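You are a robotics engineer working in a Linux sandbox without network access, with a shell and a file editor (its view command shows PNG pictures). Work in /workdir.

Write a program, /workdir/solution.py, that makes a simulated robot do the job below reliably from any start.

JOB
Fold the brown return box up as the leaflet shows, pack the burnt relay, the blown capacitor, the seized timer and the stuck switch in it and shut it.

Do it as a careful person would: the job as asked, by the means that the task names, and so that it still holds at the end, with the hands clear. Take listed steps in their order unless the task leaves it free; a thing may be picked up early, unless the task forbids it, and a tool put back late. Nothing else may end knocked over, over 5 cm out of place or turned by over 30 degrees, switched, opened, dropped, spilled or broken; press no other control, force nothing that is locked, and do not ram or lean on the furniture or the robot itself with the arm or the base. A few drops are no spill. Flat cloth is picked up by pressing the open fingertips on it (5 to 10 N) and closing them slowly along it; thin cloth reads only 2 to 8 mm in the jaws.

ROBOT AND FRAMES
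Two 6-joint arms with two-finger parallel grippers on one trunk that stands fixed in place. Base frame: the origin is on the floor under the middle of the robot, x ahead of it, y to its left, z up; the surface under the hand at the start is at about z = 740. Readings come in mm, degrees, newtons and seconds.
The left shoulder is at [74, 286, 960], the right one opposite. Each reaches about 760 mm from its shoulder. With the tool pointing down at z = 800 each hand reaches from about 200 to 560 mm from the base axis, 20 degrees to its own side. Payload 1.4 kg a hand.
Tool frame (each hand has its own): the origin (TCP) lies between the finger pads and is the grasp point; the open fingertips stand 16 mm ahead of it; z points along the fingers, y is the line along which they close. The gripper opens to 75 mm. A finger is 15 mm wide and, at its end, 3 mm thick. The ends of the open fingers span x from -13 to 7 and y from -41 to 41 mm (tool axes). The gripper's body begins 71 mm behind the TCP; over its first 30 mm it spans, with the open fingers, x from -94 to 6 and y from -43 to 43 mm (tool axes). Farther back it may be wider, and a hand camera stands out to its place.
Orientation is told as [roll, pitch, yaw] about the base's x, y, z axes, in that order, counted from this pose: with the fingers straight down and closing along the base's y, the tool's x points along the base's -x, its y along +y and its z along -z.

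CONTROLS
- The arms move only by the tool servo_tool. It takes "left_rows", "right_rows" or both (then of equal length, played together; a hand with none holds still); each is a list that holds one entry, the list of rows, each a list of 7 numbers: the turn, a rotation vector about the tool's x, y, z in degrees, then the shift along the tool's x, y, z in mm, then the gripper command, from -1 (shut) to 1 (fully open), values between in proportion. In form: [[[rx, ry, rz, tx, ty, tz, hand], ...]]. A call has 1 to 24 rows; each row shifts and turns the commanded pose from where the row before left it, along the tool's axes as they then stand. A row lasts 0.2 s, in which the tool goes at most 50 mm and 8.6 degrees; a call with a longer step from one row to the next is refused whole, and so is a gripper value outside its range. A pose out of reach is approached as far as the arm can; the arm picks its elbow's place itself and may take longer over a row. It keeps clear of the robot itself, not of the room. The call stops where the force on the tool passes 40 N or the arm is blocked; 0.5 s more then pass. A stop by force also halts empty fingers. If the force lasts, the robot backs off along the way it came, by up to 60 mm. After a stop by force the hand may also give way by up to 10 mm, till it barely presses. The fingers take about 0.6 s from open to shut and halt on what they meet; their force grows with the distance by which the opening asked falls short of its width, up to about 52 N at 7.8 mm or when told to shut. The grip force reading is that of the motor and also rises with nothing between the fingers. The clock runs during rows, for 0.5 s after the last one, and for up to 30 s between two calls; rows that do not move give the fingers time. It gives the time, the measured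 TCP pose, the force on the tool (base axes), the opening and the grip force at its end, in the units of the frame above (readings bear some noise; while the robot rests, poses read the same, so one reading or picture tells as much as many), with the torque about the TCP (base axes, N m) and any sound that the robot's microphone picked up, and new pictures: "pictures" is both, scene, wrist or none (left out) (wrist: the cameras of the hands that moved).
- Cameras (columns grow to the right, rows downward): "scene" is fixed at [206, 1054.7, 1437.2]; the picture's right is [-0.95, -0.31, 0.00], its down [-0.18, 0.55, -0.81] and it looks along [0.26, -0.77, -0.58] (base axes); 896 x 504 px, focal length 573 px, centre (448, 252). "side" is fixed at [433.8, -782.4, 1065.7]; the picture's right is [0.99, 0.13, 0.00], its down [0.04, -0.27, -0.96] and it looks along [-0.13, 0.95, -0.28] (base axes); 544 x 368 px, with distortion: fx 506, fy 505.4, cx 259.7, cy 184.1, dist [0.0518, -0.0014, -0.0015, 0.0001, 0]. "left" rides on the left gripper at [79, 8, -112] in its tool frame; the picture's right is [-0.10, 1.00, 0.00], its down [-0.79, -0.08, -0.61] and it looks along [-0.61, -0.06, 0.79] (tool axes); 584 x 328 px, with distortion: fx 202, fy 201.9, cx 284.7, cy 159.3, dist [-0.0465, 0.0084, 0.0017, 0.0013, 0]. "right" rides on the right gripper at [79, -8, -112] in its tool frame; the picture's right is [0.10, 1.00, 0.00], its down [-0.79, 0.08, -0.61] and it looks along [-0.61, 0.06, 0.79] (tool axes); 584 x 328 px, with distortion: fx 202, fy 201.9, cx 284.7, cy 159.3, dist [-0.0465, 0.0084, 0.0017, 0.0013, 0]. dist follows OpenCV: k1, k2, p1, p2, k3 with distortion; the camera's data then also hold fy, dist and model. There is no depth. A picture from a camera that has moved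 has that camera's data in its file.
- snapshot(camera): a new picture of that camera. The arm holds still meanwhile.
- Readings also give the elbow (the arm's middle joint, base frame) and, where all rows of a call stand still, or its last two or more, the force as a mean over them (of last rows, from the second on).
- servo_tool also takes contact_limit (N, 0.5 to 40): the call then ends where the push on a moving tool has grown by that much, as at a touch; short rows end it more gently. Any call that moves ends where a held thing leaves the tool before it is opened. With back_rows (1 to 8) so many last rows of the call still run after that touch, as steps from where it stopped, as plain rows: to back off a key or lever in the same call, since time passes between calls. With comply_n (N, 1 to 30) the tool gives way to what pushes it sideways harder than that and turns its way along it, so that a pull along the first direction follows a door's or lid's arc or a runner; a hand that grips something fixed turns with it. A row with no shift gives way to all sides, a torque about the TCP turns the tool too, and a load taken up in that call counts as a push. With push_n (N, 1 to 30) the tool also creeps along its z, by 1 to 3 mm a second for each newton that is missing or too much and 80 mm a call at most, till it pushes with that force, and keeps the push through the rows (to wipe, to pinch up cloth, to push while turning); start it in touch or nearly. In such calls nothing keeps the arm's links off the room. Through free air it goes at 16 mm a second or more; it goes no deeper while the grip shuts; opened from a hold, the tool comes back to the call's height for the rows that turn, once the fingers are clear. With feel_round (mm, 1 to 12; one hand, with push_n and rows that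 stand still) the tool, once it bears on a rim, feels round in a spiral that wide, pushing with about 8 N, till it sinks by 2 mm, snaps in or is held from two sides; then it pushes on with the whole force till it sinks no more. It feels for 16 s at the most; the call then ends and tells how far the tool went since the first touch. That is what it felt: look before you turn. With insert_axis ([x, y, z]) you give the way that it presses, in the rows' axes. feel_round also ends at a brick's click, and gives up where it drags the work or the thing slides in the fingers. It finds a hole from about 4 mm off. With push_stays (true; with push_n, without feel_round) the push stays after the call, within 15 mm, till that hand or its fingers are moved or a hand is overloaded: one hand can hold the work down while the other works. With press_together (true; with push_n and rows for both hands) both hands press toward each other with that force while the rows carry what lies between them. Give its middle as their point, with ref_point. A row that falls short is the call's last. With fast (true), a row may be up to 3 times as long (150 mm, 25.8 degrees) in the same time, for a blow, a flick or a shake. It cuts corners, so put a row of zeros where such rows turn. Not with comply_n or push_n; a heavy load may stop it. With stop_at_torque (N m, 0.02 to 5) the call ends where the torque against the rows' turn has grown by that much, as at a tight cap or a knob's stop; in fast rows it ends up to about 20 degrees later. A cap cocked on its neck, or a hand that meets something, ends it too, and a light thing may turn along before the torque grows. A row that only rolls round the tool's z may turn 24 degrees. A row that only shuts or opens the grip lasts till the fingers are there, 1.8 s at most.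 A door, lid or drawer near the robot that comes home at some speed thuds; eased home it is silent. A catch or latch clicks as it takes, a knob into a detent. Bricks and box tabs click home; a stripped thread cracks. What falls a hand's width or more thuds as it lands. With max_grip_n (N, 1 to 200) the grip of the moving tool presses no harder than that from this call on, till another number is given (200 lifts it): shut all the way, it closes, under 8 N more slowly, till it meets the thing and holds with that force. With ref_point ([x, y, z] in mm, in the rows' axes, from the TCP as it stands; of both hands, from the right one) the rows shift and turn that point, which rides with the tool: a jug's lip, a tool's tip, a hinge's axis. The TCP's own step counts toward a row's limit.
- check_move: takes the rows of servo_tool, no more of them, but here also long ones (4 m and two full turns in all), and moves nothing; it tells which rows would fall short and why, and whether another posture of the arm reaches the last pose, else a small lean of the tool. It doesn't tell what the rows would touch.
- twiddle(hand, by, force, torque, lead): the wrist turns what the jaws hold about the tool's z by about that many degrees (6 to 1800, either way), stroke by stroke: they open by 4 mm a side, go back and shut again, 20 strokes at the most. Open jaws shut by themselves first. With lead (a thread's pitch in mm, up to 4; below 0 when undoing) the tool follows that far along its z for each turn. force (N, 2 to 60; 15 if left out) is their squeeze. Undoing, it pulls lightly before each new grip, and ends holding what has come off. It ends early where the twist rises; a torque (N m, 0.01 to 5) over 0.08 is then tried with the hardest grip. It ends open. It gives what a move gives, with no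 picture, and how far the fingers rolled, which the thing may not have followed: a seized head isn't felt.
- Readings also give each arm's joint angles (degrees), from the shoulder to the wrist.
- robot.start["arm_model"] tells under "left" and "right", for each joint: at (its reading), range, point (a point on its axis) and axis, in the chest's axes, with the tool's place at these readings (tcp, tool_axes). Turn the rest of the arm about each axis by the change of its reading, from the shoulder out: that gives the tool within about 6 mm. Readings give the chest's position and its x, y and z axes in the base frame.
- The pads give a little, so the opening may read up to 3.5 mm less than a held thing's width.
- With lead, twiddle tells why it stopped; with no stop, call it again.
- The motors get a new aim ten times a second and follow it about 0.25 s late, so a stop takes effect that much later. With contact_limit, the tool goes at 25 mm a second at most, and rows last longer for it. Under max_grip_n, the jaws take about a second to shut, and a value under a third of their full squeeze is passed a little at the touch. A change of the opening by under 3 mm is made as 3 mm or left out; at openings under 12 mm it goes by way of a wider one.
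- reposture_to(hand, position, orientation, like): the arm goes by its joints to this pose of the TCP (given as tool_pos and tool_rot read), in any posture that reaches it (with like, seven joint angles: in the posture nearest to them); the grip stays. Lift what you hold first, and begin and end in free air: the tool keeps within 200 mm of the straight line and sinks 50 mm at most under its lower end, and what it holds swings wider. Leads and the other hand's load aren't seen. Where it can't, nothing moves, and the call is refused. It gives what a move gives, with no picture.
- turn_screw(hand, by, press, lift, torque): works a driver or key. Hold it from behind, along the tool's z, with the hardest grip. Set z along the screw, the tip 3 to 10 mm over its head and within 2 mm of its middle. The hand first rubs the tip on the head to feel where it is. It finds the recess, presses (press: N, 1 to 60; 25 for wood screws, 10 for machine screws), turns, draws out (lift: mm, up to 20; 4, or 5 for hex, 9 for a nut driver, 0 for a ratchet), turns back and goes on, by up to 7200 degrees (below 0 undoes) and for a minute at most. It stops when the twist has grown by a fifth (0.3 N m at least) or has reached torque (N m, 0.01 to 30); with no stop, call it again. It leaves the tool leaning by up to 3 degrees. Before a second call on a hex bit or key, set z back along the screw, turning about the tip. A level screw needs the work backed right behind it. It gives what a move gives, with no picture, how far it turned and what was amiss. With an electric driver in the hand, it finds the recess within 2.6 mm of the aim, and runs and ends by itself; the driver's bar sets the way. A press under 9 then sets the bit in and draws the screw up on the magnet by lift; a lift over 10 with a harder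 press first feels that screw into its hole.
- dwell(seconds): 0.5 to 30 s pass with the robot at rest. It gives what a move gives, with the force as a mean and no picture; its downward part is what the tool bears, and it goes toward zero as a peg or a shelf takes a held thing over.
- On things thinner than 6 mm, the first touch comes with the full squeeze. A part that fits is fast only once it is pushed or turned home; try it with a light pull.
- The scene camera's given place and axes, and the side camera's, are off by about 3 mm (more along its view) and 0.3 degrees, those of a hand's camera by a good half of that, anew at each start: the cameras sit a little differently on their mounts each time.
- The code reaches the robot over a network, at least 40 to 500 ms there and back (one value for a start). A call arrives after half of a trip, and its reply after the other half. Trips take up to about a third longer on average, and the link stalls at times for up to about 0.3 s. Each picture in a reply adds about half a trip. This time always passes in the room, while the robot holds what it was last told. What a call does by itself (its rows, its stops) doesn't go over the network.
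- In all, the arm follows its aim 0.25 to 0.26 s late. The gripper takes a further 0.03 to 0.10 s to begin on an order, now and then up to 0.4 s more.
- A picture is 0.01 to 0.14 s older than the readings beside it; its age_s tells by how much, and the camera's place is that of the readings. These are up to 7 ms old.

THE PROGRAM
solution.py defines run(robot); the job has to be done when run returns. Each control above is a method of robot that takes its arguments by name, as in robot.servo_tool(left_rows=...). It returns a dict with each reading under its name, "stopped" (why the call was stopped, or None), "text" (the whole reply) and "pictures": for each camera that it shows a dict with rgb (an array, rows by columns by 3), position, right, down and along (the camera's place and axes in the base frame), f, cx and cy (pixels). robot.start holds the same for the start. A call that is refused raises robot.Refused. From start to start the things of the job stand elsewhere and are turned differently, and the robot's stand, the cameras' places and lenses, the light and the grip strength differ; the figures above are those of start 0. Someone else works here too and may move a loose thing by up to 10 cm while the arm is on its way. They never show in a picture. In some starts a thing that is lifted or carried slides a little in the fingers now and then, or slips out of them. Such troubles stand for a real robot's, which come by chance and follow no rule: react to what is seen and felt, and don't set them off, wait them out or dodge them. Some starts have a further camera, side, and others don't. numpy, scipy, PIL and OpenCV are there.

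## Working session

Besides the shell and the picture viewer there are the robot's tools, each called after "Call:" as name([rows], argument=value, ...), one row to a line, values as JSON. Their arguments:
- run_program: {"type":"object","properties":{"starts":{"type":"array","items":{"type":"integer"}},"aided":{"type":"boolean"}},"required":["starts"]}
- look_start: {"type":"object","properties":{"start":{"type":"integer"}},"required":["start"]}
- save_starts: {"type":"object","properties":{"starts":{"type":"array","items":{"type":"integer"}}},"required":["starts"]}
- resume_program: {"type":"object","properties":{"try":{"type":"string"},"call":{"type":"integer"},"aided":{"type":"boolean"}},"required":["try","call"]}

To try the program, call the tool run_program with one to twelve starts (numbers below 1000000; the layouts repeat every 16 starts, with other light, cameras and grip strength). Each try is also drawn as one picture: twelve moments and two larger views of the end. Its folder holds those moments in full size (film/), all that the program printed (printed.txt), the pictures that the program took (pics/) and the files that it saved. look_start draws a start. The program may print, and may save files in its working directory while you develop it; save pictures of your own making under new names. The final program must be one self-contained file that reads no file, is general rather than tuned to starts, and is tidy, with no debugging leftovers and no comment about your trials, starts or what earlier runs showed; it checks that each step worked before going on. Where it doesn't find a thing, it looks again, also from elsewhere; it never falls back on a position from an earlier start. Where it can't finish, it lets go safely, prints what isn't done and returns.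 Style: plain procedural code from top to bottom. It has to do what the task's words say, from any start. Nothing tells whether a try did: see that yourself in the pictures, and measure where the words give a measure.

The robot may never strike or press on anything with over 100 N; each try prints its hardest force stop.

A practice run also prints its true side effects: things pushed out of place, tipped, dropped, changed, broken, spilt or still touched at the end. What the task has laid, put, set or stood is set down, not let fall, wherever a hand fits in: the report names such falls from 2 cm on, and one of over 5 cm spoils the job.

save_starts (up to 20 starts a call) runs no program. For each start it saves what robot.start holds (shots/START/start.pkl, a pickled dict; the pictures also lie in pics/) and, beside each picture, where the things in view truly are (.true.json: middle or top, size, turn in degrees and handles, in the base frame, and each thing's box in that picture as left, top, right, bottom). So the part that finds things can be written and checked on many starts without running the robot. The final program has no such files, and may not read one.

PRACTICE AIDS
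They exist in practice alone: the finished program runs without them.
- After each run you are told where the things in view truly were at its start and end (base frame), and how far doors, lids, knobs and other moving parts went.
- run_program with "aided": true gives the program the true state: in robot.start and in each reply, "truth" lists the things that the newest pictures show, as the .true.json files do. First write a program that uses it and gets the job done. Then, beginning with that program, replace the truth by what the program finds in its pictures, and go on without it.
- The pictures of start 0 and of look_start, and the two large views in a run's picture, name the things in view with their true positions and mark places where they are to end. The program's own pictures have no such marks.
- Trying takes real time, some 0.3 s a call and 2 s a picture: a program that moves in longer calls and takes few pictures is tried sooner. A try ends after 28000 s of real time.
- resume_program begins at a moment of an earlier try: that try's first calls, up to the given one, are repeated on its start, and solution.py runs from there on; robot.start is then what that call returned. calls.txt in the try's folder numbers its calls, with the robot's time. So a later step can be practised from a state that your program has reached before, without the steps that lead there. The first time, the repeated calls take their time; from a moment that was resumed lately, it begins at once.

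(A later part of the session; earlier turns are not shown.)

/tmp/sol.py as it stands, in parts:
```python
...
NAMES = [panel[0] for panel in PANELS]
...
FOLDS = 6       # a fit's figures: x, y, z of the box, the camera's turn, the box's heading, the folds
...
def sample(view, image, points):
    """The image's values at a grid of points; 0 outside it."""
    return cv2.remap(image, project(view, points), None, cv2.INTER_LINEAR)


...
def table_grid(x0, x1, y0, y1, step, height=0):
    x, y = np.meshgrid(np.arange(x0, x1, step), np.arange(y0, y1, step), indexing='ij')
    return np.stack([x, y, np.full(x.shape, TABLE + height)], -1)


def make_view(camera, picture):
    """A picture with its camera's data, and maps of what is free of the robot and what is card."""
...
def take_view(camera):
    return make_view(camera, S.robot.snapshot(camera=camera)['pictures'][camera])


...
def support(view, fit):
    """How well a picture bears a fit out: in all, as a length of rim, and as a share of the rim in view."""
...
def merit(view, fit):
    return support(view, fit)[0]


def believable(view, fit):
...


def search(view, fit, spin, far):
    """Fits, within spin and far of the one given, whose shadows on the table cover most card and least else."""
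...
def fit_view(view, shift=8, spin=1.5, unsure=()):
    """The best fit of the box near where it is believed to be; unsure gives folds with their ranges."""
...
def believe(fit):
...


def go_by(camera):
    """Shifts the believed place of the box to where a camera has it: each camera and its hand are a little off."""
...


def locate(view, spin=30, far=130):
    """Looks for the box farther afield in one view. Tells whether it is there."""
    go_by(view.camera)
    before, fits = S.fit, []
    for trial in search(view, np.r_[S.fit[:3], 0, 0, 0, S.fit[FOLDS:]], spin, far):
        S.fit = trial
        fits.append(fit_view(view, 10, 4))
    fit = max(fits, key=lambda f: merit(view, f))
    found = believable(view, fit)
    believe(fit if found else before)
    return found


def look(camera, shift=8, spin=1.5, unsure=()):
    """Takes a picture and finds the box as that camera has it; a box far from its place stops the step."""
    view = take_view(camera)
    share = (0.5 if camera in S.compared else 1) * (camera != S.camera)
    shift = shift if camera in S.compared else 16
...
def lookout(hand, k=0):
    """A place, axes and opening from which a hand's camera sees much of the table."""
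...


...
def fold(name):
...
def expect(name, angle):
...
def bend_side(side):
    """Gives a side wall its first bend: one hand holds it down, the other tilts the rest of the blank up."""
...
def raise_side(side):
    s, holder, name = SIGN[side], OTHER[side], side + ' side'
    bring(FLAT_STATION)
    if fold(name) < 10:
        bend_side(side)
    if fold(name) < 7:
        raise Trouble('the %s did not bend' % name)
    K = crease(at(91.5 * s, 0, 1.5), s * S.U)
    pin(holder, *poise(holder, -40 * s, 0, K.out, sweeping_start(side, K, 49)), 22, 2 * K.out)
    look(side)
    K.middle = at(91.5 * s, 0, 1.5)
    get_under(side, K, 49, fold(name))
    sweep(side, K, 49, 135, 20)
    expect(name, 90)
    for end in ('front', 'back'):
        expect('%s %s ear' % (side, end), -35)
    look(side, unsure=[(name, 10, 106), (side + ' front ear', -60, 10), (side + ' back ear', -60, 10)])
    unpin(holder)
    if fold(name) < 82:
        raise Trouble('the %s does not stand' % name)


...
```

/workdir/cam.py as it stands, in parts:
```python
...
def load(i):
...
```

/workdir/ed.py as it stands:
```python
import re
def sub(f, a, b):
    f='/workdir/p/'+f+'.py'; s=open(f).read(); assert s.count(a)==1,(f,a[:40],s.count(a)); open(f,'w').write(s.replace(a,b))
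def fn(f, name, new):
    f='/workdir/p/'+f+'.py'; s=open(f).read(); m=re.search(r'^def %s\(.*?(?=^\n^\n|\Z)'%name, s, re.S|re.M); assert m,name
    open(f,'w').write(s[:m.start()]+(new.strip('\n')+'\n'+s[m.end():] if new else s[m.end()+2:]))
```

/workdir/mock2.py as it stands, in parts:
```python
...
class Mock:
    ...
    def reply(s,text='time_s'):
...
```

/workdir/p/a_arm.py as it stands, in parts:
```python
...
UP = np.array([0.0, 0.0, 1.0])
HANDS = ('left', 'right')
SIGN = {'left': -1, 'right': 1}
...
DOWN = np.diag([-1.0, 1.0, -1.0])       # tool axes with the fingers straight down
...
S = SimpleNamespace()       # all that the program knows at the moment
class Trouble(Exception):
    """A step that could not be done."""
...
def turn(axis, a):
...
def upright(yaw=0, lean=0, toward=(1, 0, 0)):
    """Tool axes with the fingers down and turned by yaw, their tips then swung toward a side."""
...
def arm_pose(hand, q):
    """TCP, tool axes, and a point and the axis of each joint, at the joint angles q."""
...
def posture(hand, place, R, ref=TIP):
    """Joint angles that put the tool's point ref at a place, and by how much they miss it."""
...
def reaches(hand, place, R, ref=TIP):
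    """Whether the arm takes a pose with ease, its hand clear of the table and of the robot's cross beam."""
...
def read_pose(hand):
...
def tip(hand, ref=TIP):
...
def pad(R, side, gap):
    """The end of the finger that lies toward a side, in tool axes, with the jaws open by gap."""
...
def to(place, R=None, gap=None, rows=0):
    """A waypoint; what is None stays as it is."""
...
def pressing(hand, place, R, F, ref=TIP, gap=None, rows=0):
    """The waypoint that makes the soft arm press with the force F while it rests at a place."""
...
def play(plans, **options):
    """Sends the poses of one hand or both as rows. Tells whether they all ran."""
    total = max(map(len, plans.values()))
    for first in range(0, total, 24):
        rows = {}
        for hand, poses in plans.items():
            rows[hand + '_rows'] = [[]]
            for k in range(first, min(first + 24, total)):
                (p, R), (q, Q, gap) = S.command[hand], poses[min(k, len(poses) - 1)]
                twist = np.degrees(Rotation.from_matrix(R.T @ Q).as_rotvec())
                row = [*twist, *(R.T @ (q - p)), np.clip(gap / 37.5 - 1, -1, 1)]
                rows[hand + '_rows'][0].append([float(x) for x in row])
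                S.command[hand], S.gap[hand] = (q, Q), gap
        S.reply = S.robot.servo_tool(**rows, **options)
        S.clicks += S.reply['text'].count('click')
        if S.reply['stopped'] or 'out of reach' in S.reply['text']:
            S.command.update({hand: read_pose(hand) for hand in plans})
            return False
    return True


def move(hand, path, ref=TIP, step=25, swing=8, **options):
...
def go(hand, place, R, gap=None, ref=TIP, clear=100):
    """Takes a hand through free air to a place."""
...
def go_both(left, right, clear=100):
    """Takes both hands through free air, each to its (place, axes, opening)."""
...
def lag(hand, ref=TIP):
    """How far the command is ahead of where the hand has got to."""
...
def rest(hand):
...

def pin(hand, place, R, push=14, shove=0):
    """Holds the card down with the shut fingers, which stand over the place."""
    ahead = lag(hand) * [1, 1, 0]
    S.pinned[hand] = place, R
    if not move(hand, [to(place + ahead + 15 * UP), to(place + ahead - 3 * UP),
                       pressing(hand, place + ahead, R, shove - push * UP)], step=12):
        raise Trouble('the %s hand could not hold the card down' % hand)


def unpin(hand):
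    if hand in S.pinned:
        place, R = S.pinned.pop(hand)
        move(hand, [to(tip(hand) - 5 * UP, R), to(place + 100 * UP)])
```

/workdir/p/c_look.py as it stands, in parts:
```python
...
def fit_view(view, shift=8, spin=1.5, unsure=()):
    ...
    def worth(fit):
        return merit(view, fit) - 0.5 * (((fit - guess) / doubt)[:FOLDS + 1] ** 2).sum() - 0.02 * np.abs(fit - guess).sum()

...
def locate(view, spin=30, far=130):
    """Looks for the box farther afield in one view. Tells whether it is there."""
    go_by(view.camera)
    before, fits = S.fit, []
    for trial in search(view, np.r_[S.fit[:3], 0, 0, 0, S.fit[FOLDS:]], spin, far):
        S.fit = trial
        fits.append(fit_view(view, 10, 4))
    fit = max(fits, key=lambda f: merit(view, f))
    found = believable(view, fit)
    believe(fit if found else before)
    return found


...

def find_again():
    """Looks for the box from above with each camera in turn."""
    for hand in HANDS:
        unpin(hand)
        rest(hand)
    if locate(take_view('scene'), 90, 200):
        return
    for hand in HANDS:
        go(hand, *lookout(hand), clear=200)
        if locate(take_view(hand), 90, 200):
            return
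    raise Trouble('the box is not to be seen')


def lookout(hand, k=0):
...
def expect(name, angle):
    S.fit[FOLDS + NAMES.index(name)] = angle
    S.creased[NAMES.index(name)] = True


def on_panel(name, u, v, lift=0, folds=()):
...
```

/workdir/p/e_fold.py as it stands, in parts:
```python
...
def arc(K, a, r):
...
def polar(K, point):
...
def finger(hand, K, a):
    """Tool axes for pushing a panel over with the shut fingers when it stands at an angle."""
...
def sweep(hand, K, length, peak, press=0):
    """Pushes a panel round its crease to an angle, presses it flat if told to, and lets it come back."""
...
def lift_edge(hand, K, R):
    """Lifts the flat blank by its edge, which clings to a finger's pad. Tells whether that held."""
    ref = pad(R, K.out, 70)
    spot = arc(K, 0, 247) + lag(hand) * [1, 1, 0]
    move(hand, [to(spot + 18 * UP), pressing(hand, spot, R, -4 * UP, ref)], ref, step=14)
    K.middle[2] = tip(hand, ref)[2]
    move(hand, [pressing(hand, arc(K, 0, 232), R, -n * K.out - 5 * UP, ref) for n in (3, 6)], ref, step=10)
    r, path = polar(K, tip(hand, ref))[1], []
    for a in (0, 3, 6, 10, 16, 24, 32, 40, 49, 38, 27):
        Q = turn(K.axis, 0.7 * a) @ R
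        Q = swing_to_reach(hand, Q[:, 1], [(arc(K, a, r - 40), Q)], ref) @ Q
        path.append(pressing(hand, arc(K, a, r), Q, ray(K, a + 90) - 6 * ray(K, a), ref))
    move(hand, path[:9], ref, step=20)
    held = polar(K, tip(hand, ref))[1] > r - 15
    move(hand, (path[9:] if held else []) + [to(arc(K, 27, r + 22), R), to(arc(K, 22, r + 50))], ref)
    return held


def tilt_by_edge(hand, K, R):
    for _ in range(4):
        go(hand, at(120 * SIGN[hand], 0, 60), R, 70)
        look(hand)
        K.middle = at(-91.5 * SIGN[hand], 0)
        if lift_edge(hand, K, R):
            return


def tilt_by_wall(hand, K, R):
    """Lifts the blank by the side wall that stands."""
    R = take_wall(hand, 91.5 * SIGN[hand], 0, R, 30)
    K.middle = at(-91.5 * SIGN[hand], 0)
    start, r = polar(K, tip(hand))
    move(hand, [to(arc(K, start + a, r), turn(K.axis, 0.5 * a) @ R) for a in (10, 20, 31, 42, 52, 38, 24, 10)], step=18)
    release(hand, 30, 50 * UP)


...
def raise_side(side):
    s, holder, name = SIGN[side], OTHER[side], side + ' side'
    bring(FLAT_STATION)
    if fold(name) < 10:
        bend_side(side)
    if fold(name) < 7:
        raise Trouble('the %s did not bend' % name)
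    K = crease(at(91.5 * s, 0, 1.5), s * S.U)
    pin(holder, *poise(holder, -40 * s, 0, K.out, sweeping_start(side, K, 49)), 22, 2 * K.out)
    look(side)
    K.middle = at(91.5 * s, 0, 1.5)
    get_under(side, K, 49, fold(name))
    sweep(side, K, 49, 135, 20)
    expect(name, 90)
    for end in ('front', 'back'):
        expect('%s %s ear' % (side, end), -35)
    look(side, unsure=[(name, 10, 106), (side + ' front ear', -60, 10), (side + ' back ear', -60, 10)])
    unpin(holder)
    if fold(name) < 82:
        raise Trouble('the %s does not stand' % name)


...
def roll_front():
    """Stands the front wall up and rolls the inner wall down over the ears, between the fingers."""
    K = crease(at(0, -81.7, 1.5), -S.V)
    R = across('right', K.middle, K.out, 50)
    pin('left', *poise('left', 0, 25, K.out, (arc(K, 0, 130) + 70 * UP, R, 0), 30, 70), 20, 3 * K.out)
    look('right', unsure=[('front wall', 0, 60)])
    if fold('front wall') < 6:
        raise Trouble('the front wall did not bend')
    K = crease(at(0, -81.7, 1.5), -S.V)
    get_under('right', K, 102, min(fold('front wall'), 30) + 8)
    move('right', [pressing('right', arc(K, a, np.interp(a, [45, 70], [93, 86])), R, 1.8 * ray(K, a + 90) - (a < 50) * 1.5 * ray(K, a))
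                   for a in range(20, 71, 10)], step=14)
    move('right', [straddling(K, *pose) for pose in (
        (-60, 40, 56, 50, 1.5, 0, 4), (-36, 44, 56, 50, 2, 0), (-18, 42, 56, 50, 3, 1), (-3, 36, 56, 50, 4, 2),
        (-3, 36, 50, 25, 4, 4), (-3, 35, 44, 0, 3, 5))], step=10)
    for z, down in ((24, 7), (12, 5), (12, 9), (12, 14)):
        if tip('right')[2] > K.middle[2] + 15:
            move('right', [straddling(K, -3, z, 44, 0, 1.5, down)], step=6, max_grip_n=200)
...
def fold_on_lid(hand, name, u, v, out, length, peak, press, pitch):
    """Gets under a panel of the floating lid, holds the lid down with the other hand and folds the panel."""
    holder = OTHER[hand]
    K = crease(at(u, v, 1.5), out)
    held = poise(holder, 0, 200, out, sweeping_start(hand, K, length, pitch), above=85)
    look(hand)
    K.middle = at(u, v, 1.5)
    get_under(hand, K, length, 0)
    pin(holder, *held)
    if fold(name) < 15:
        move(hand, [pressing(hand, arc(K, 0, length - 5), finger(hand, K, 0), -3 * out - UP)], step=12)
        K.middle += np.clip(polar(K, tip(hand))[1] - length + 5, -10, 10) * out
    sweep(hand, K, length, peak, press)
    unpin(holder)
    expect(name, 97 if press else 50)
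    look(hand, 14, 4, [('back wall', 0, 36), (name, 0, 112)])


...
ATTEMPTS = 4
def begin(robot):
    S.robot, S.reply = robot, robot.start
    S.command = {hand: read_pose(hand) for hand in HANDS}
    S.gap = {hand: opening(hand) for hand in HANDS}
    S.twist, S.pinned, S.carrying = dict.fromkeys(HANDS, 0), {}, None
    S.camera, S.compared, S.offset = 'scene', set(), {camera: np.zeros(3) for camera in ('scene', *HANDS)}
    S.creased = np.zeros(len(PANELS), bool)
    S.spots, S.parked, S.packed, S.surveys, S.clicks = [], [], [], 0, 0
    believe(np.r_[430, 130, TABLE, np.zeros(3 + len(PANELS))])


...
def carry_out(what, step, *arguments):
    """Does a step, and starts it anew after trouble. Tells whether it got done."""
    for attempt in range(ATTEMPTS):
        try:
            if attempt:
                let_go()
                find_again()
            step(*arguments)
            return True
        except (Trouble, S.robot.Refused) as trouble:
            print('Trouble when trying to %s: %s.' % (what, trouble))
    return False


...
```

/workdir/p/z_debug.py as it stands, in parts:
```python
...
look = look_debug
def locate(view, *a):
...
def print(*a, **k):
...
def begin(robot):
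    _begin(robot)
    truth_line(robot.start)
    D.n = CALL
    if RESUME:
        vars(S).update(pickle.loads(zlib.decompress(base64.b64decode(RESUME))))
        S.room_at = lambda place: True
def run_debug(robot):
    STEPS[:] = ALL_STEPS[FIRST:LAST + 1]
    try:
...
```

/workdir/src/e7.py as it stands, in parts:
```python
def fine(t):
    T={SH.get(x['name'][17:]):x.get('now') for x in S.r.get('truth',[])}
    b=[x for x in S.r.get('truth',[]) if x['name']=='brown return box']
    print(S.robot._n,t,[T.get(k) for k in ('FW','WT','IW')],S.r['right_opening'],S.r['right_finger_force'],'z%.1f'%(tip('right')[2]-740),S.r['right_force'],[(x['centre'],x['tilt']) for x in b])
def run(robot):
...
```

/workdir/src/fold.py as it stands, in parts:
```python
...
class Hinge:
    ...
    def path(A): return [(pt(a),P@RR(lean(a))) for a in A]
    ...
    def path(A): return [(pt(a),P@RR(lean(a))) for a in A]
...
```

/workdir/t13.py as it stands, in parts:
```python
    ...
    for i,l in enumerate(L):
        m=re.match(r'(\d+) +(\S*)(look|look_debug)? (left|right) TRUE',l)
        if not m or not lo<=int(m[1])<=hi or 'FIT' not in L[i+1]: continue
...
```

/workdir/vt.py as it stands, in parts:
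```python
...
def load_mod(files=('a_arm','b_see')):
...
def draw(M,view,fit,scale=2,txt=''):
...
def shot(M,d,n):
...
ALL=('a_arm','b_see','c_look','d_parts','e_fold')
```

```bash
cd /workdir; ./lg 052_start104 0 200 200
```

```text
===== 1 raise the left side after call 75
76 go_both r18 L(-116,22,49) e(-0,2,1) F(-0,0,1) o0 R(119,3,63) e(-1,3,3) F(0,0,-0) o70 
77 look left TRUE  box(384,-7,742,2 t0)
  FIT  box(387,-9,743,2) err(-1,5,4) off(11,17,1) good 0.98 of 69 
78 pin r11 L(-119,18,0) e(29,22,52) F(-2,-2,20) o0 
79 go r1 R(120,-0,61) e(0,-0,1) F(0,-2,1) o70 
80 look right TRUE  box(384,-7,742,2 t0)
  FIT  box(384,-5,744,2) err(1,-1,3) off(3,21,4) good 0.88 of 66 
81 lift_edge r5 R(125,-10,5) e(0,1,4) F(1,1,4) o70 
82 lift_edge r6 R(102,-7,7) e(22,-3,1) F(6,-0,3) o71 
83 lift_edge r14 R(-11,-1,142) e(1,-0,-2) F(-4,5,2) o70 
84 lift_edge r7 R(132,-8,109) e(-0,0,-1) F(-0,0,-0) o70 
85 go r2 R(122,3,63) e(2,3,3) F(0,-1,2) o70 
86 look right TRUE  box(384,-8,741,2 t0)
  FIT  box(383,-3,743,2) err(2,-1,3) off(3,21,3) good 0.89 of 65 
87 lift_edge r5 R(123,-12,6) e(0,2,5) F(0,0,-0) o70 
88 lift_edge r5 R(104,-8,7) e(24,-4,0) F(5,0,2) o71 
89 lift_edge r14 R(-7,-3,149) e(3,-2,2) F(-0,1,-0) o70 
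90 lift_edge r7 R(136,-7,111) e(2,2,-0) F(0,-2,-1) o70 
91 go r2 R(123,4,63) e(3,4,3) F(0,1,0) o70 
92 look right TRUE LS=3 LW=2 box(384,-9,747,3 t3)
  FIT  box(387,-2,751,3) err(-0,-1,4) off(3,21,7) good 0.86 of 63 
93 lift_edge r4 R(123,-15,5) e(1,2,3) F(1,0,1) o70 
94 lift_edge r5 R(103,-12,-0) e(23,-6,-6) F(5,-2,1) o71 
95 lift_edge r14 R(24,-12,151) e(35,-11,7) F(8,-6,1) o71 
96 lift_edge r9 R(132,-10,108) e(-1,-0,-1) F(-1,0,0) o70 
97 unpin r8 L(-109,18,92) e(-0,-3,-3) F(-0,-4,-0) o0 
98 look left TRUE LS=14 box(385,-10,741,3 t0)
  FIT LS=13 box(391,-10,744,4) err(-1,5,3) off(9,15,3) good 0.94 of 80 [14, 4, [('left side', 0, 36)]]
99 go_both r5 L(-169,1,68) e(-0,1,1) F(1,1,1) o0 R(43,0,64) e(3,0,1) F(-1,3,-0) o34 
100 look right TRUE LS=14 box(385,-10,741,3 t0)
  FIT LS=12 box(385,-3,748,3) err(1,-2,3) off(3,22,8) good 0.97 of 55 
101 pin r13 R(44,-3,-7) e(-35,27,50) F(1,1,19) o0 
102 look left TRUE LS=14 box(385,-10,741,3 t0)
  FIT LS=12 box(387,-13,742,4) err(-2,5,4) off(7,14,2) good 0.92 of 55 
103 get_under r7 L(-166,0,3) e(4,2,15) F(-3,-2,8) o0 
104 get_under r4 L(-155,2,6) e(-26,2,3) F(-0,1,0) o0  
  !! ['stopped in row 4 (left hand): the force on the tool passed its limit at 40 N 
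105 sweep r10 L(-168,0,41) e(-3,-0,-4) F(0,2,-2) o0 
106 look left TRUE LS=15 box(385,-10,741,3 t0)
  FIT LS=61 LFe=-32 LBe=-35 box(380,15,732,4) err(-5,5,3) off(7,14,-3) good 0.91 of 49 [8, 1.5, [('left side', 10, 106), ('left front ear', -60, 10), ('left back ear', -60, 10)]]
107 unpin r8 R(52,21,170) e(-6,18,50) F(-0,2,-1) o0 
##### Trouble when trying to raise the left side: the left side does not stand.
108 release r5 L(-191,6,96) e(0,0,-1) F(1,0,-1) o25 
109 go r12 L(-416,-132,199) e(0,3,0) F(-1,1,1) o0 
110 go r19 R(419,-181,179) e(-3,14,-19) F(2,2,1) o0 
111 find_again scene TRUE LS=15 box(385,-10,741,3 t0)
  LOCATE scene False LS=61 LFe=-32 LBe=-35 box(373,1,740,4) err(-5,5,3) off(0,0,0)
112 go r10 L(-157,-59,210) e(-4,3,0) F(-0,-1,-0) o75 
113 find_again left TRUE LS=15 box(385,-10,741,3 t0)
  LOCATE left False LS=61 LFe=-32 LBe=-35 box(380,15,737,4) err(-5,5,3) off(7,14,-3)
114 go r10 R(176,-79,245) e(17,13,32) F(0,0,-0) o74  
  !! ['right hand out of reach, approached as far as the arm can: row 10 (row 10: joint 4 at its end (1 is at the shoulder); short by 9.0 mm and 1.0 degrees)']
115 go r2 R(158,-91,215) e(-0,1,2) F(-0,3,1) o74 
116 find_again right TRUE LS=15 box(385,-10,741,3 t0)
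  LOCATE right True LS=61 LFe=-32 LBe=-35 box(376,2,750,6) err(1,1,-0) off(3,22,8)
117 go_both r10 L(-168,2,70) e(1,2,3) F(-0,0,0) o0 R(41,1,60) e(1,1,-3) F(1,-2,0) o48 
118 look right TRUE LS=15 box(385,-10,741,3 t0)
  FIT LS=61 LFe=-32 LBe=-35 box(380,2,742,5) err(-3,-2,1) off(3,22,5) good 0.92 of 47 
119 pin r14 R(44,-1,-2) e(-35,30,55) F(3,1,23) o0 
120 look left TRUE LS=15 box(385,-6,741,3 t0)
  FIT LS=52 LFe=-32 LBe=-35 box(374,28,727,5) err(-7,4,2) off(2,31,-8) good 0.77 of 53 
121 get_under r8 L(-162,-3,17) e(8,2,28) F(-3,-3,11) o0 
122 get_under r6 L(-124,0,39) e(-1,2,1) F(-1,1,-1) o0 
123 sweep r2 L(-97,3,59) e(-2,1,-1) F(0,0,0) o0 
124 sweep r2 L(-70,4,62) e(-3,1,2) F(-0,-1,0) o0 
125 sweep r1 L(-55,2,54) e(-2,1,4) F(-0,-1,1) o0 
126 sweep r9 L(-76,-7,15) e(28,21,41) F(-2,-1,20) o0 
127 sweep r12 L(-118,-0,123) e(-1,0,-4) F(0,2,-0) o0 
128 look left TRUE LS=10 box(385,-6,741,3 t0)
  FIT LS=43 LFe=-35 box(375,19,733,5) err(-6,3,3) off(2,31,-7) good 0.85 of 55 [8, 1.5, [('left side', 10, 106), ('left front ear', -60, 10), ('left back ear', -60, 10)]]
129 unpin r8 R(59,3,104) e(1,-1,-7) F(1,-1,-1) o0 
##### Trouble when trying to raise the left side: the left side does not stand.
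130 go r15 L(-413,-120,198) e(0,4,1) F(-1,2,1) o0 
131 go r21 R(424,-193,193) e(1,4,-4) F(1,2,1) o0 
##### Not done: raise the left side, raise the right side, fold in the right front ear, fold in the right back ear, fold in the left front ear, fold in the left back ear, fold the front wall, bend the
##### 1:75/96s FAILED  real 716
```

```bash
cd /workdir; python3 sv.py 052_start104 102 106 118 120; grep -n "^104" -A1 runs/052_start104/log.txt | cut -c1-600; ls runs/052_start104/film; awk '/^[0-9]+ [0-9]+\//{print $1,$2,$3}' runs/052_start104/log.txt | xargs
```

```text
37:104 575/194 raise_side>get_under r4 L(-155,2,6) e(-26,2,3) F(-0,1,0) o0  
38-      !! ['stopped in row 4 (left hand): the force on the tool passed its limit at 40 N (the readings are from after the stop); the commanded pose is now the measured one']
00_0s.png
01_23s.png
02_42s.png
03_63s.png
04_84s.png
05_103s.png
06_115s.png
07_142s.png
08_161s.png
09_192s.png
10_221s.png
11_249s.png
76 435/148 poise>go_both 78 443/151 bend_side>pin 79 445/152 tilt_by_edge>go 81 453/154 tilt_by_edge>lift_edge 82 458/156 tilt_by_edge>lift_edge 83 469/159 tilt_by_edge>lift_edge 84 475/161 tilt_by_edge>lift_edge 85 478/162 tilt_by_edge>go 87 485/164 tilt_by_edge>lift_edge 88 490/166 tilt_by_edge>lift_edge 89 500/169 tilt_by_edge>lift_edge 90 505/171 tilt_by_edge>lift_edge 91 509/172 tilt_by_edge>go 93 516/174 tilt_by_edge>lift_edge 94 521/175 tilt_by_edge>lift_edge 95 533/179 tilt_by_edge>lift_edge 96 541/181 tilt_by_edge>lift_edge 97 547/183 bend_side>unpin 99 555/187 poise>go_both 101 563/190 raise_side>pin 103 570/192 raise_side>get_under 104 575/194 raise_side>get_under 105 583/196 raise_side>sweep 107 591/199 raise_side>unpin 108 595/200 let_go>release 109 601/204 rest>go 110 611/208 rest>go 112 621/212 find_again>go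 114 632/216 find_again>go 115 635/217 find_again>go 117 646/221 poise>go_both 119 656/225 raise_side>pin 121 664/228 raise_side>get_under 122 671/229 raise_side>get_under 123 674/230 raise_side>sweep 124 678/231 raise_side>sweep 125 680/232 raise_side>sweep 126 687/235 raise_side>sweep 127 696/238 raise_side>sweep 129 704/240 raise_side>unpin 130 709/244 rest>go 131 716/249 rest>go
```

View /workdir/v/sv.png

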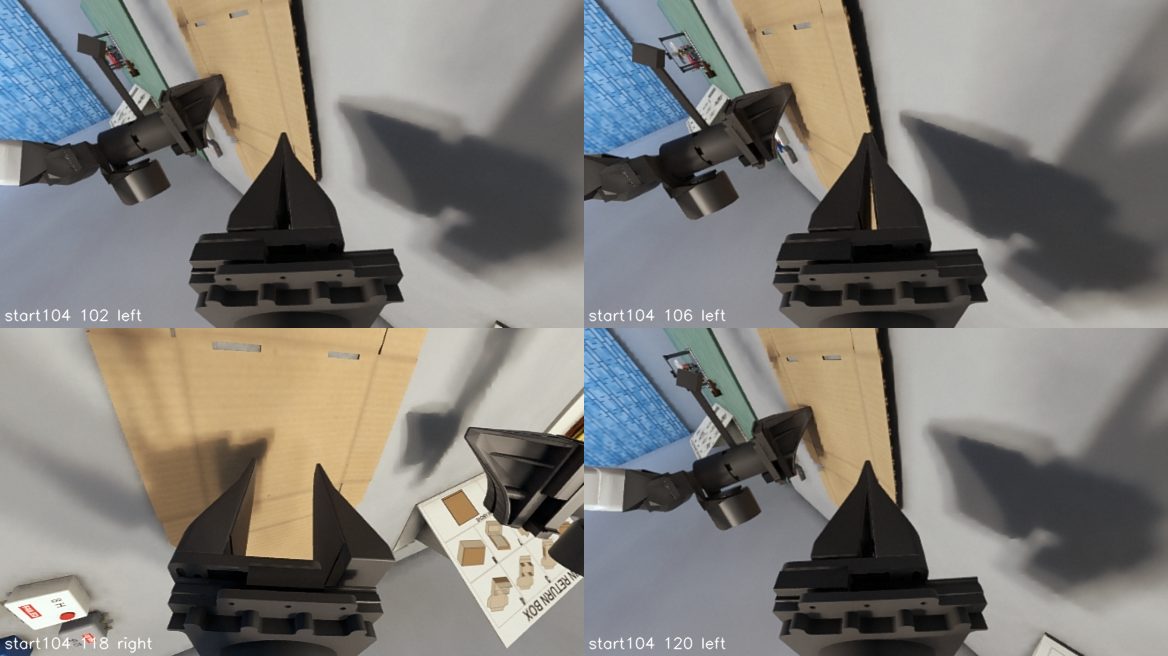

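```bash
cd /workdir; cat > t14.py <<'EOF'
from vt import *
M=load_mod(ALL); S=M.S
np.set_printoptions(precision=2)
for d,n,h in (('052_start104',102,'left'),('050_start111',108,'left')):
    v,T=shot(M,d,n)
    R=M.read_pose(h)[1]; p=M.at(-165,0,0); q,_=M.posture(h,p,R); print(q, R[:,2])
    _,_,at,al=M.arm_pose(h,q); J=np.cross(al,p-at).T; C=J@np.diag(1/M.STIFFNESS/1000)@J.T
    B=np.array([S.U,S.V,M.UP]); print(B@np.linalg.inv(C)@B.T); print(B@C@B.T); print(((p+(M.BULK-M.TIP)@R.T)[:,2]-740).round())
EOF
python3 t14.py
```

```text
[  0.17  43.09 115.89  16.62  42.65   5.43] [ 0.05 -0.74 -0.68]
[[ 0.59  0.06 -0.33]
 [ 0.06  0.16 -0.06]
 [-0.33 -0.06  0.49]]
[[ 2.72 -0.41  1.78]
 [-0.41  6.81  0.54]
 [ 1.78  0.54  3.31]]
[107. 119. 137. 101. 100. 140. 141.  64.  76.  94.  35.  34.  74.  74.]
[ -0.67  44.39 115.25  15.82  42.97   5.92] [ 0.06 -0.73 -0.68]
[[ 0.59  0.06 -0.33]
 [ 0.06  0.15 -0.06]
 [-0.33 -0.06  0.49]]
[[ 2.74 -0.36  1.79]
 [-0.36  6.89  0.55]
 [ 1.79  0.55  3.31]]
[101. 113. 131.  95.  94. 134. 135.  59.  71.  89.  28.  28.  68.  69.]
```

```bash
cd /workdir; cat runs/*/log.txt runs/*/printed.txt 2>/dev/null | grep -ihE "stopped|out of reach" | sed -E 's/[0-9]+(\.[0-9]+)?/N/g; s/left|right/H/g' | cut -c1-260 | sort | uniq -c | sort -rn | head -20; cat shots/8/pics/000_scene.true.json | python3 -c "
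import json,sys
d=json.load(sys.stdin); print([k for k in d]); print([t['name'] for t in d['things']])"
```

```text
     21    ! N ["H hand out of reach, approached as far as the arm can: row N (row N: the arm can't take that pose from this posture; short by N mm and N degrees)"]
     14    ! N ['H hand out of reach, approached as far as the arm can: row N (row N: the arm would meet the other arm; short by N mm and N degrees)']
      5    ! N ["H hand out of reach, approached as far as the arm can: row N (row N: the arm would meet the robot's body; short by N mm and N degrees)"]
      3 Trouble when trying to clear the table: the H hand was stopped on its way.
      3 ##### Trouble when trying to clear the table: the H hand was stopped on its way.
      3    route: out of reach H [N N N. ] N
      3    ! N ['stopped in row N (H hand): the held thing H the tool; the commanded pose is now the measured one']
      3    ! N ['H hand out of reach, approached as far as the arm can: row N (row N: joint N at its end (N is at the shoulder); short by N mm and N degrees)']
      2       !! ['stopped in row N (H hand): the force on the tool passed its limit at N N (the readings are from after the stop); the commanded pose is now the measured one']
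      1 touch N stopped in row N (H hand): the force on the tool changed by as much as was asked; the commanded pose now lies on the row's line, as far along as the tool got [N, -N, N] [N, N, N] [-N, -N, -N] N
      1 stopped in row N (H hand): the force on the tool changed by as much as was asked; the commanded pose now lies on the row's line, as far along as the tool got
      1 ['stopped', 'text', 'time_s', 'H_tool_pos', 'H_tool_rot', 'H_force', 'H_ft_torque', 'H_opening', 'H_finger_force', 'H_joint angles', 'H_elbow', 'H_tool_pos', 'H_tool_rot', 'H_force', 'H_ft_torque', 'H_opening', 'H_finger_force', 'H_joint angles', 'H_elbow', "H
      1 Trouble when trying to raise the H side: the H hand was stopped on its way.
      1 The hands could not be drawn back: the H hand was stopped on its way.
      1 ##### Trouble when trying to raise the H side: the H hand was stopped on its way.
      1 ##### The hands could not be drawn back: the H hand was stopped on its way.
      1    route: out of reach H [N  N N. ] N
      1    route: out of reach H [ N -N.   N. ] N
      1    route: out of reach H [ N -N  N. ] N
      1    ! N ['the H forearm leant on something, up to N N', 'stops so far: N', 'stopped in row N (H hand): the arm was blocked; the commanded pose is now the measured one']
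['time_s', 'things']
['brown return box', 'burnt relay', 'brown return box inside', 'blown capacitor', 'seized timer', 'stuck switch', 'brown return box left side', 'brown return box back wall', 'brown return box front wall', 'brown return box right side', 'brown return box wall top', 'brown return box left back ear', 'brown return box left front ear', 'brown return box inner wall', 'brown return box right back ear', 'brown return box right front ear']
```

View /workdir/runs/052_start104/film/09_192s.png

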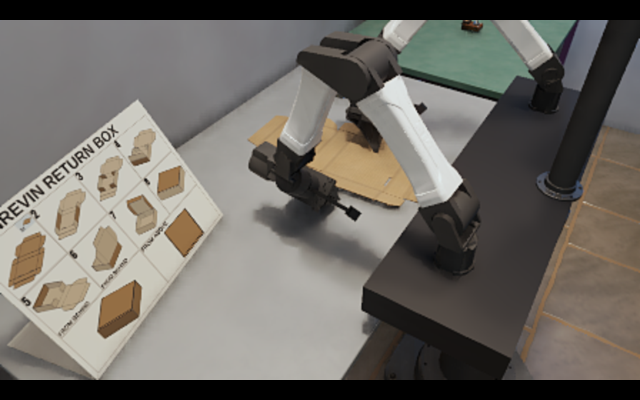

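```bash
cd /workdir; python3 - <<'EOF'
import pickle
for n in (102,106):
    c,r,st=pickle.load(open(f'runs/052_start104/shot{n}.pkl','rb')); print(r['right_force'],r['right_tool_pos'])
from ed import *
sub('a_arm','''        if S.reply['stopped'] or 'out of reach' in S.reply['text']:
            S.command.update({hand: read_pose(hand) for hand in plans})
            return False
''','''        if S.reply['stopped'] or 'out of reach' in S.reply['text']:
            S.command.update({hand: read_pose(hand) for hand in (HANDS if S.reply['stopped'] else plans)})
            for hand in S.pinned.keys() - plans.keys() if S.reply['stopped'] else ():
                move(hand, [pressing(hand, tip(hand), *S.pinned[hand][1:])], step=12)
            return False
''')
fn('a_arm','pin','''
def pin(hand, place, R, push=14, shove=0):
    """Holds the card down with the shut fingers, which stand over the place."""
    ahead, F = lag(hand) * [1, 1, 0], shove - push * UP
    S.pinned[hand] = place, R, F
    if not move(hand, [to(place + ahead + 15 * UP), to(place + ahead - 3 * UP), pressing(hand, place + ahead, R, F)], step=12):
        raise Trouble('the %s hand could not hold the card down' % hand)
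''')
sub('a_arm',"place, R = S.pinned.pop(hand)","place, R, _ = S.pinned.pop(hand)")
fn('e_fold','get_under','''
def get_under(hand, K, length):
    """Feels for the table beside a panel, then slips the shut fingertips under its edge."""
    R, ahead = finger(hand, K, 0), lag(hand) * [1, 1, 0]
    spot = arc(K, 0, length + 22) + ahead
    move(hand, [to(spot + 15 * UP), pressing(hand, spot, R, -3 * UP)], step=14)
    K.middle[2] = tip(hand)[2]
    move(hand, [to(arc(K, 0, length + 22) + ahead + 2 * UP, R), to(arc(K, 0, length + 4) + 2 * UP),
                pressing(hand, arc(K, 3, length - 10), R, -1.5 * K.out)], step=12)
''')
sub('e_fold',"get_under('right', K, 102, min(fold('front wall'), 30) + 8)","get_under('right', K, 102)")
sub('e_fold',"get_under(hand, K, length, 0)","get_under(hand, K, length)")
sub('e_fold','''    get_under(side, K, 49, fold(name))
    sweep(side, K, 49, 135, 20)
    expect(name, 90)
    for end in ('front', 'back'):
        expect('%s %s ear' % (side, end), -35)
    look(side, unsure=[(name, 10, 106), (side + ' front ear', -60, 10), (side + ' back ear', -60, 10)])
    unpin(holder)
''','''    get_under(side, K, 49)
    sweep(side, K, 49, 135, 20)
    unpin(holder)
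    expect(name, 90)
    for end in ('front', 'back'):
        expect('%s %s ear' % (side, end), -25)
    look(holder, unsure=[(name, 0, 112), (side + ' front ear', -60, 10), (side + ' back ear', -60, 10)])
''')
sub('e_fold','''def tilt_by_edge(hand, K, R):
    for _ in range(4):
        go(hand, at(120 * SIGN[hand], 0, 60), R, 70)
        look(hand)
        K.middle = at(-91.5 * SIGN[hand], 0)
        if lift_edge(hand, K, R):
            return
''','''def tilt_by_edge(hand, K, R):
    look(hand)
    K.middle = at(-91.5 * SIGN[hand], 0)
    for _ in range(6):
        if lift_edge(hand, K, R):
            return
        move(hand, [to(arc(K, 0, 250) + 50 * UP, R)], pad(R, K.out, 70))
''')
sub('e_fold','''(0, 3, 6, 10, 16, 24, 32, 40, 49, 38, 27):
        Q = turn(K.axis, 0.7 * a) @ R''','''(0, 3, 6, 10, 16, 25, 35, 45, 56, 42, 28):
        Q = turn(K.axis, 0.7 * a) @ R''')
sub('e_fold','''    move(hand, path[:9], ref, step=20)
    held = polar(K, tip(hand, ref))[1] > r - 15
    move(hand, (path[9:] if held else []) + [to(arc(K, 27, r + 22), R), to(arc(K, 22, r + 50))], ref)
    return held
''','''    for part in (path[:6], path[6:9]):
        move(hand, part, ref, step=20)
        if polar(K, tip(hand, ref))[1] < r - 15:
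            move(hand, [to(arc(K, 25, r + 30), R)], ref)
            return False
    move(hand, path[9:] + [to(arc(K, 27, r + 22), R), to(arc(K, 22, r + 50))], ref)
    return True
''')
sub('e_fold',"(10, 20, 31, 42, 52, 38, 24, 10)","(10, 21, 33, 45, 56, 43, 30, 18)")
fn('c_look','find_again','''
def find_again():
    """Looks for the box from above with each camera in turn, and at how the folds last worked on stand."""
    for hand in HANDS:
        unpin(hand)
        rest(hand)
    found = locate(take_view('scene'), 90, 200)
    if S.changed or not found:
        go_both(*map(lookout, HANDS), clear=200)
        for hand in HANDS:
            found = locate(take_view(hand), *((10, 40) if found else (90, 200))) or found
    if not found:
        raise Trouble('the box is not to be seen')
''')
sub('c_look','''        fits.append(fit_view(view, 10, 4))
''','''        fits.append(fit_view(view, 10, 4, [(name, -60 * ('ear' in name), 112) for name in S.changed]))
''')
sub('c_look','''    S.creased[NAMES.index(name)] = True
''','''    S.creased[NAMES.index(name)] = True
    S.changed = [other for other in NAMES if other == name or other in S.changed]
''')
sub('c_look',"- 0.02 * np.abs(fit - guess).sum()","- 0.04 * np.abs(fit - guess).sum()")
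sub('e_fold','''    for attempt in range(ATTEMPTS):
        try:''','''    S.changed = []
    for attempt in range(ATTEMPTS):
        try:''')
sub('e_fold',"S.twist, S.pinned, S.carrying = dict.fromkeys(HANDS, 0), {}, None","S.twist, S.pinned, S.carrying, S.changed = dict.fromkeys(HANDS, 0), {}, None, []")
sub('z_debug',"        S.room_at = lambda place: True\n","        S.room_at = lambda place: True\n        S.changed = []\n")
EOF
cat > t15.py <<'EOF'
from vt import *
M=load_mod(ALL); S=M.S
for d,n in (('052_start104',111),('052_start104',113),('052_start104',116)):
    v,T=shot(M,d,n); S.changed=['left side','left front ear','left back ear']; t=time.time(); print(M.locate(v,90,200), S.fit, M.support(v,S.fit),time.time()-t)
EOF
python3 t15.py
```

```text
[0.9, -1.3, 18.9] [384.5, -52.7, 755.8]
[-1.2, -0.8, 1.0] [384.7, -51.4, 759.1]
False [372.7   1.1 740.   -5.2   4.5   2.9   4.1   0.   -0.   -0.    0.    0.   -0.   61.  -32.  -35.   -0.1   0.4   0.    0.    0. ] (0, 0, 0) 4.060473203659058
True [386.2  -5.8 740.3   0.3   1.8   3.3   4.9   0.1   0.    0.    0.    0.   -0.   -1.8   0.3  43.3  -0.1   0.3   0.    0.    0. ] (np.float64(69.48388034289368), np.float64(112.29885938266402), np.float64(0.9729419766294035)) 5.381610155105591
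True [379.2   1.4 749.1  -0.1   0.2   2.4   3.9   0.1   0.   -0.    0.    0.   -0.   41.4 -17.2 -12.3  -0.1   0.4   0.    0.    0.1] (np.float64(82.2597442453718), np.float64(120.9373092269237), np.float64(0.9628488535177638)) 5.850943326950073
```

```bash
cd /workdir; cat > t15.py <<'EOF'
from vt import *
M=load_mod(ALL); S=M.S
v,T=shot(M,'052_start104',111); S.changed=[]
M.go_by('scene'); b=S.fit
for tr in M.search(v,np.r_[S.fit[:3],0,0,0,S.fit[6:]],90,200):
    S.fit=tr; f=M.fit_view(v,10,4); print(f[:7],M.support(v,f))
cv2.imwrite('v/a.png',draw(M,v,f,3)[400:1000,900:1900])
EOF
python3 t15.py
```

```text
[196.   62.  740.   -0.    0.   -0.  -33.8] (np.float64(-11.577182880682926), np.float64(30.063704541501572), np.float64(0.2912318709000993))
[187.4  48.2 740.    0.    0.   -0.  -30.1] (np.float64(-9.557480891931574), np.float64(30.62912197010253), np.float64(0.30599936925779037))
[198.9  33.4 740.   -0.    0.   -0.  -25.5] (np.float64(-10.868918956257996), np.float64(21.010889800376475), np.float64(0.2569765705129915))
[381.7  -7.7 740.   -0.   -0.    0.   69.2] (np.float64(-21.146313149904387), np.float64(11.656865944355037), np.float64(0.1415280007187891))
[332.6 -20.7 740.    0.   -0.    0.  -19.2] (np.float64(-3.0240193855444972), np.float64(13.941413363786104), np.float64(0.3152126927774453))
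```

View /workdir/v/a.png

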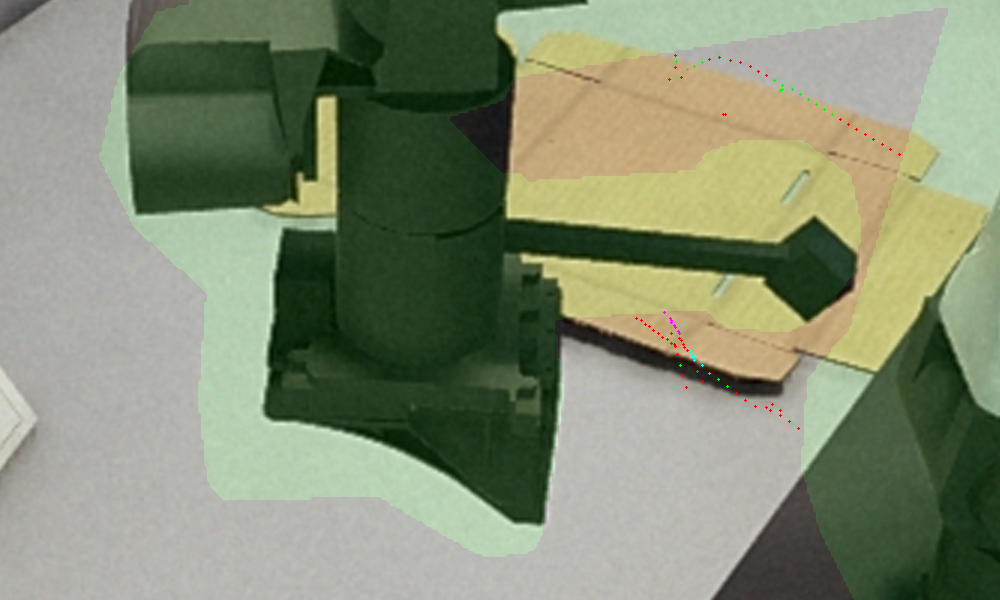

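```bash
cd /workdir; cat > t16.py <<'EOF'
from vt import *
import glob
M=load_mod(ALL); S=M.S
from scipy.spatial.transform import Rotation as Rot
starts=sorted(glob.glob('shots/*/start.pkl'))
cams=[pickle.load(open(f,'rb'))['pictures']['scene'] for f in starts[::2]]
P=np.array([c['position'] for c in cams]); print(len(cams),P.min(0),P.max(0))
st=pickle.load(open(starts[0],'rb'))
for x,y,z,yaw in ((215,420,190,35),(170,500,190,60),(110,540,200,75),(60,560,200,90),(250,420,90,35),(260,480,70,40),(200,520,70,55)):
    r=dict(st)
    for h,s in (('left',1),('right',-1)):
        p=np.array([x,y*s,740.+z]) if h=='left' else np.array([215,-420,930.]); R=M.upright(yaw*s if h=='left' else -35); q,e=M.posture(h,p,R)
        r[h+'_tool_pos']=p-R@M.TIP; r[h+'_tool_rot']=Rot.from_matrix(R@M.DOWN.T).as_euler('xyz',degrees=True); r[h+'_joint angles']=np.insert(q,2,0)
        if h=='left': ql=q; ok=M.reaches(h,p,R)
    S.reply=r; out=[]
    for c in cams:
        v=M.make_view('scene',c); out.append([M.sample(v,v.free,M.table_grid(*b,10)).mean() for b in ((200,700,-150,130),(240,520,-350,150),(200,650,100,400))])
    print(x,y,z,yaw,ql,ok,(100*np.min(out,0)).round(),(100*np.mean(out,0)).round())
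EOF
python3 t16.py
```

```text
8 [-414.3  676.6 1414.5] [ 206.  1159.5 1655.4]
215 420 190 35 [-37.2  -6.4 118.4  68.   90.   -2.2] True [15. 13. 32.] [31. 28. 61.]
170 500 190 60 [-61.    0.7 111.7  67.6  90.   -1. ] True [ 9.  7. 21.] [41. 41. 49.]
110 540 200 75 [-77.7   4.  105.9  70.1  90.   -2.7] True [14.  1. 19.] [57. 54. 60.]
60 560 200 90 [-90.    7.2 102.3  70.4  90.   -0. ] True [ 8. 15.  9.] [68. 67. 72.]
250 420 90 35 [-32.7   7.8 128.4  43.8  90.    2.3] True [21. 16. 30.] [40. 35. 45.]
260 480 70 40 [-41.7  18.9 119.5  41.6  90.   -1.7] True [20. 14. 35.] [44. 40. 42.]
200 520 70 55 [-57.2  17.4 121.6  41.   90.   -2.2] True [33.  4. 26.] [51. 47. 46.]
```

```bash
cd /workdir; python3 - <<'EOF'
from ed import *
fn('c_look','find_again','''
def find_again():
    """Looks for the box from above with each camera in turn."""
    for hand in HANDS:
        unpin(hand)
        rest(hand)
    if locate(take_view('scene'), 90, 200):
        return
    for k, hand in product(range(3), HANDS[::-1]):
        go(hand, *lookout(hand, k), clear=200)
        if locate(take_view(hand), 90, 200):
            return
        rest(hand)
    raise Trouble('the box is not to be seen')
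''')
fn('c_look','locate','''
def locate(view, spin=30, far=130):
    """Looks for the box farther afield in one view, if need be with the last folds otherwise. Tells whether it is there."""
    go_by(view.camera)
    before = S.fit
    trials = search(view, np.r_[S.fit[:3], 0, 0, 0, S.fit[FOLDS:]], spin, far)
    for unsure in ([], [(name, -60 * ('ear' in name), 112) for name in S.changed])[:1 + bool(S.changed)]:
        fits = []
        for S.fit in trials:
            fits.append(fit_view(view, 10, 4, unsure))
        fit = max(fits, key=lambda f: merit(view, f))
        if believable(view, fit):
            believe(fit)
            return True
    believe(before)
    return False
''')
sub('e_fold','''    look(holder, unsure=[(name, 0, 112), (side + ' front ear', -60, 10), (side + ' back ear', -60, 10)])
''','''    go(side, at(66 * s, -20, 105), upright(S.heading), 0)
    look(side, unsure=[(name, 0, 112), (side + ' front ear', -60, 10), (side + ' back ear', -60, 10)])
''')
sub('e_fold','''    if fold(name) < 10:
        bend_side(side)''','''    if fold(name) < 25:
        bend_side(side)''')
EOF
grep -n "def unpin" -A5 p/a_arm.py; python3 build.py 0 99 out=/tmp/sol.py; python3 mock2.py 8 2>&1 | tail -5
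```

```text
321:def unpin(hand):
322-    if hand in S.pinned:
323-        place, R, _ = S.pinned.pop(hand)
324-        move(hand, [to(tip(hand) - 5 * UP, R), to(place + 100 * UP)])
1854 lines
layout 8 [312.  97.  -4.] 4
The box is folded, packed and shut.
0:0/95s 1:49/43s 2:76/41s 3:103/27s 4:118/27s 5:133/28s 6:148/28s 7:163/78s 8:207/19s 9:217/38s 10:240/22s 11:256/39s 12:278/20s 13:288/78s 14:339/36s  real 6
time 629.6000000000007 calls 359 pics 80 pushes 1
```

```bash
cd /workdir; python3 build.py 1 99 050_start104 call=75
```

```text
resume 050_start104 call 75
1854 lines
```

Call:
resume_program(try="050_start104", call=75, aided=true)

```text
start 104: the program ran to its end; ended at 333 s after 106 calls; force stops 0; side effects: none; picture: runs/053_start104/film.png
truly, at the start (base frame, mm): brown return box middle [312.0, 97.0, 741.0], turned -94.0 degrees; burnt relay middle [457.0, -112.0, 750.0], turned 40.0 degrees; brown return box inside top [314.0, 97.0, 743.0], turned -94.0 degrees; blown capacitor middle [372.0, -146.0, 750.0], turned 150.0 degrees; seized timer middle [378.0, -219.0, 751.0], turned -89.0 degrees; stuck switch middle [259.0, -134.0, 750.0], turned 139.0 degrees; brown return box back wall middle [418.0, 89.0, 741.0], turned to -0.0 degrees (shut 90.0, open 0.0); brown return box right side middle [303.0, -18.0, 741.0], turned to 0.0 degrees (shut 90.0, open 0.0); brown return box front wall middle [206.0, 106.0, 741.0], turned to -0.0 degrees (shut 90.0, open 0.0); brown return box left side middle [321.0, 213.0, 741.0], turned to 0.0 degrees (shut 90.0, open 0.0); brown return box wall top middle [178.0, 108.0, 741.0], turned to -0.0 degrees (shut 90.0, open 0.0); brown return box right back ear middle [409.0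, -26.0, 741.0], turned to 0.0 degrees (shut 90.0, open 0.0); brown return box left back ear middle [426.0, 205.0, 741.0], turned to 0.0 degrees (shut 90.0, open 0.0); brown return box right front ear middle [196.0, -10.0, 741.0], turned to -0.0 degrees (shut 90.0, open 0.0); brown return box left front ear middle [214.0, 221.0, 741.0], turned to -0.0 degrees (shut 90.0, open 0.0); brown return box inner wall middle [151.0, 110.0, 741.0], turned to -0.0 degrees (shut 90.0, open 0.0)
truly, at the end (base frame, mm): brown return box middle [388.0, -6.0, 741.0], turned -88.0 degrees; burnt relay middle [542.0, -331.0, 750.0], turned -3.0 degrees; brown return box inside top [390.0, -6.0, 743.0], turned -88.0 degrees; blown capacitor middle [622.0, -260.0, 750.0], turned 176.0 degrees; seized timer middle [550.0, -261.0, 751.0], turned -4.0 degrees; stuck switch middle [625.0, -331.0, 750.0], turned -3.0 degrees; brown return box right front ear middle [285.0, -110.0, 765.0], turned to -10.4 degrees (shut 90.0, open 0.0); brown return box left front ear middle [280.0, 99.0, 764.0], turned to -27.5 degrees (shut 90.0, open 0.0); brown return box right side middle [391.0, -101.0, 766.0], turned to 82.5 degrees (shut 90.0, open 0.0); brown return box left side middle [385.0, 89.0, 766.0], turned to 81.4 degrees (shut 90.0, open 0.0); leaflet middle [610.0, 567.0, 873.0], turned -78.0 degrees; brown return box left back ear middle [487.0, 105.0, 764.0], turned to -27.5 degrees (shut 90.0, open 0.0)
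truly, parts that move: brown return box back wall turns from 90 (shut) to 0 (open) degrees: -0 at the start, -0 to 21.4 on the way, 1.3 at the end; brown return box right side turns from 90 (shut) to 0 (open) degrees: 0 at the start, 0 to 145.9 on the way, 82.5 at the end; brown return box front wall turns from 90 (shut) to 0 (open) degrees: -0 at the start, -0 to 2.1 on the way, 0.1 at the end; brown return box left side turns from 90 (shut) to 0 (open) degrees: 0 at the start, 0 to 150.6 on the way, 81.4 at the end; brown return box wall top turns from 90 (shut) to 0 (open) degrees: -0 at the start, -0.1 to -0 on the way, -0.1 at the end; brown return box right back ear turns from 90 (shut) to 0 (open) degrees: 0 at the start, -24.6 to 1.3 on the way, -10.4 at the end; brown return box left back ear turns from 90 (shut) to 0 (open) degrees: 0 at the start, -39.6 to 0.4 on the way, -27.5 at the end; brown return box right front ear turns from 90 (shut) to 0 (open) degrees: -0 at the start, -24.7 to 1.1 on the way, -10.4 at the end
Trouble when trying to raise the left side: the left side does not stand.
Trouble when trying to raise the right side: the right side does not stand.
Trouble when trying to raise the right side: the right side does not stand.
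Not done: raise the right side, fold in the right front ear, fold in the right back ear, fold in the left fron
1:75/103s 2:133/76s FAILED  real 587
```

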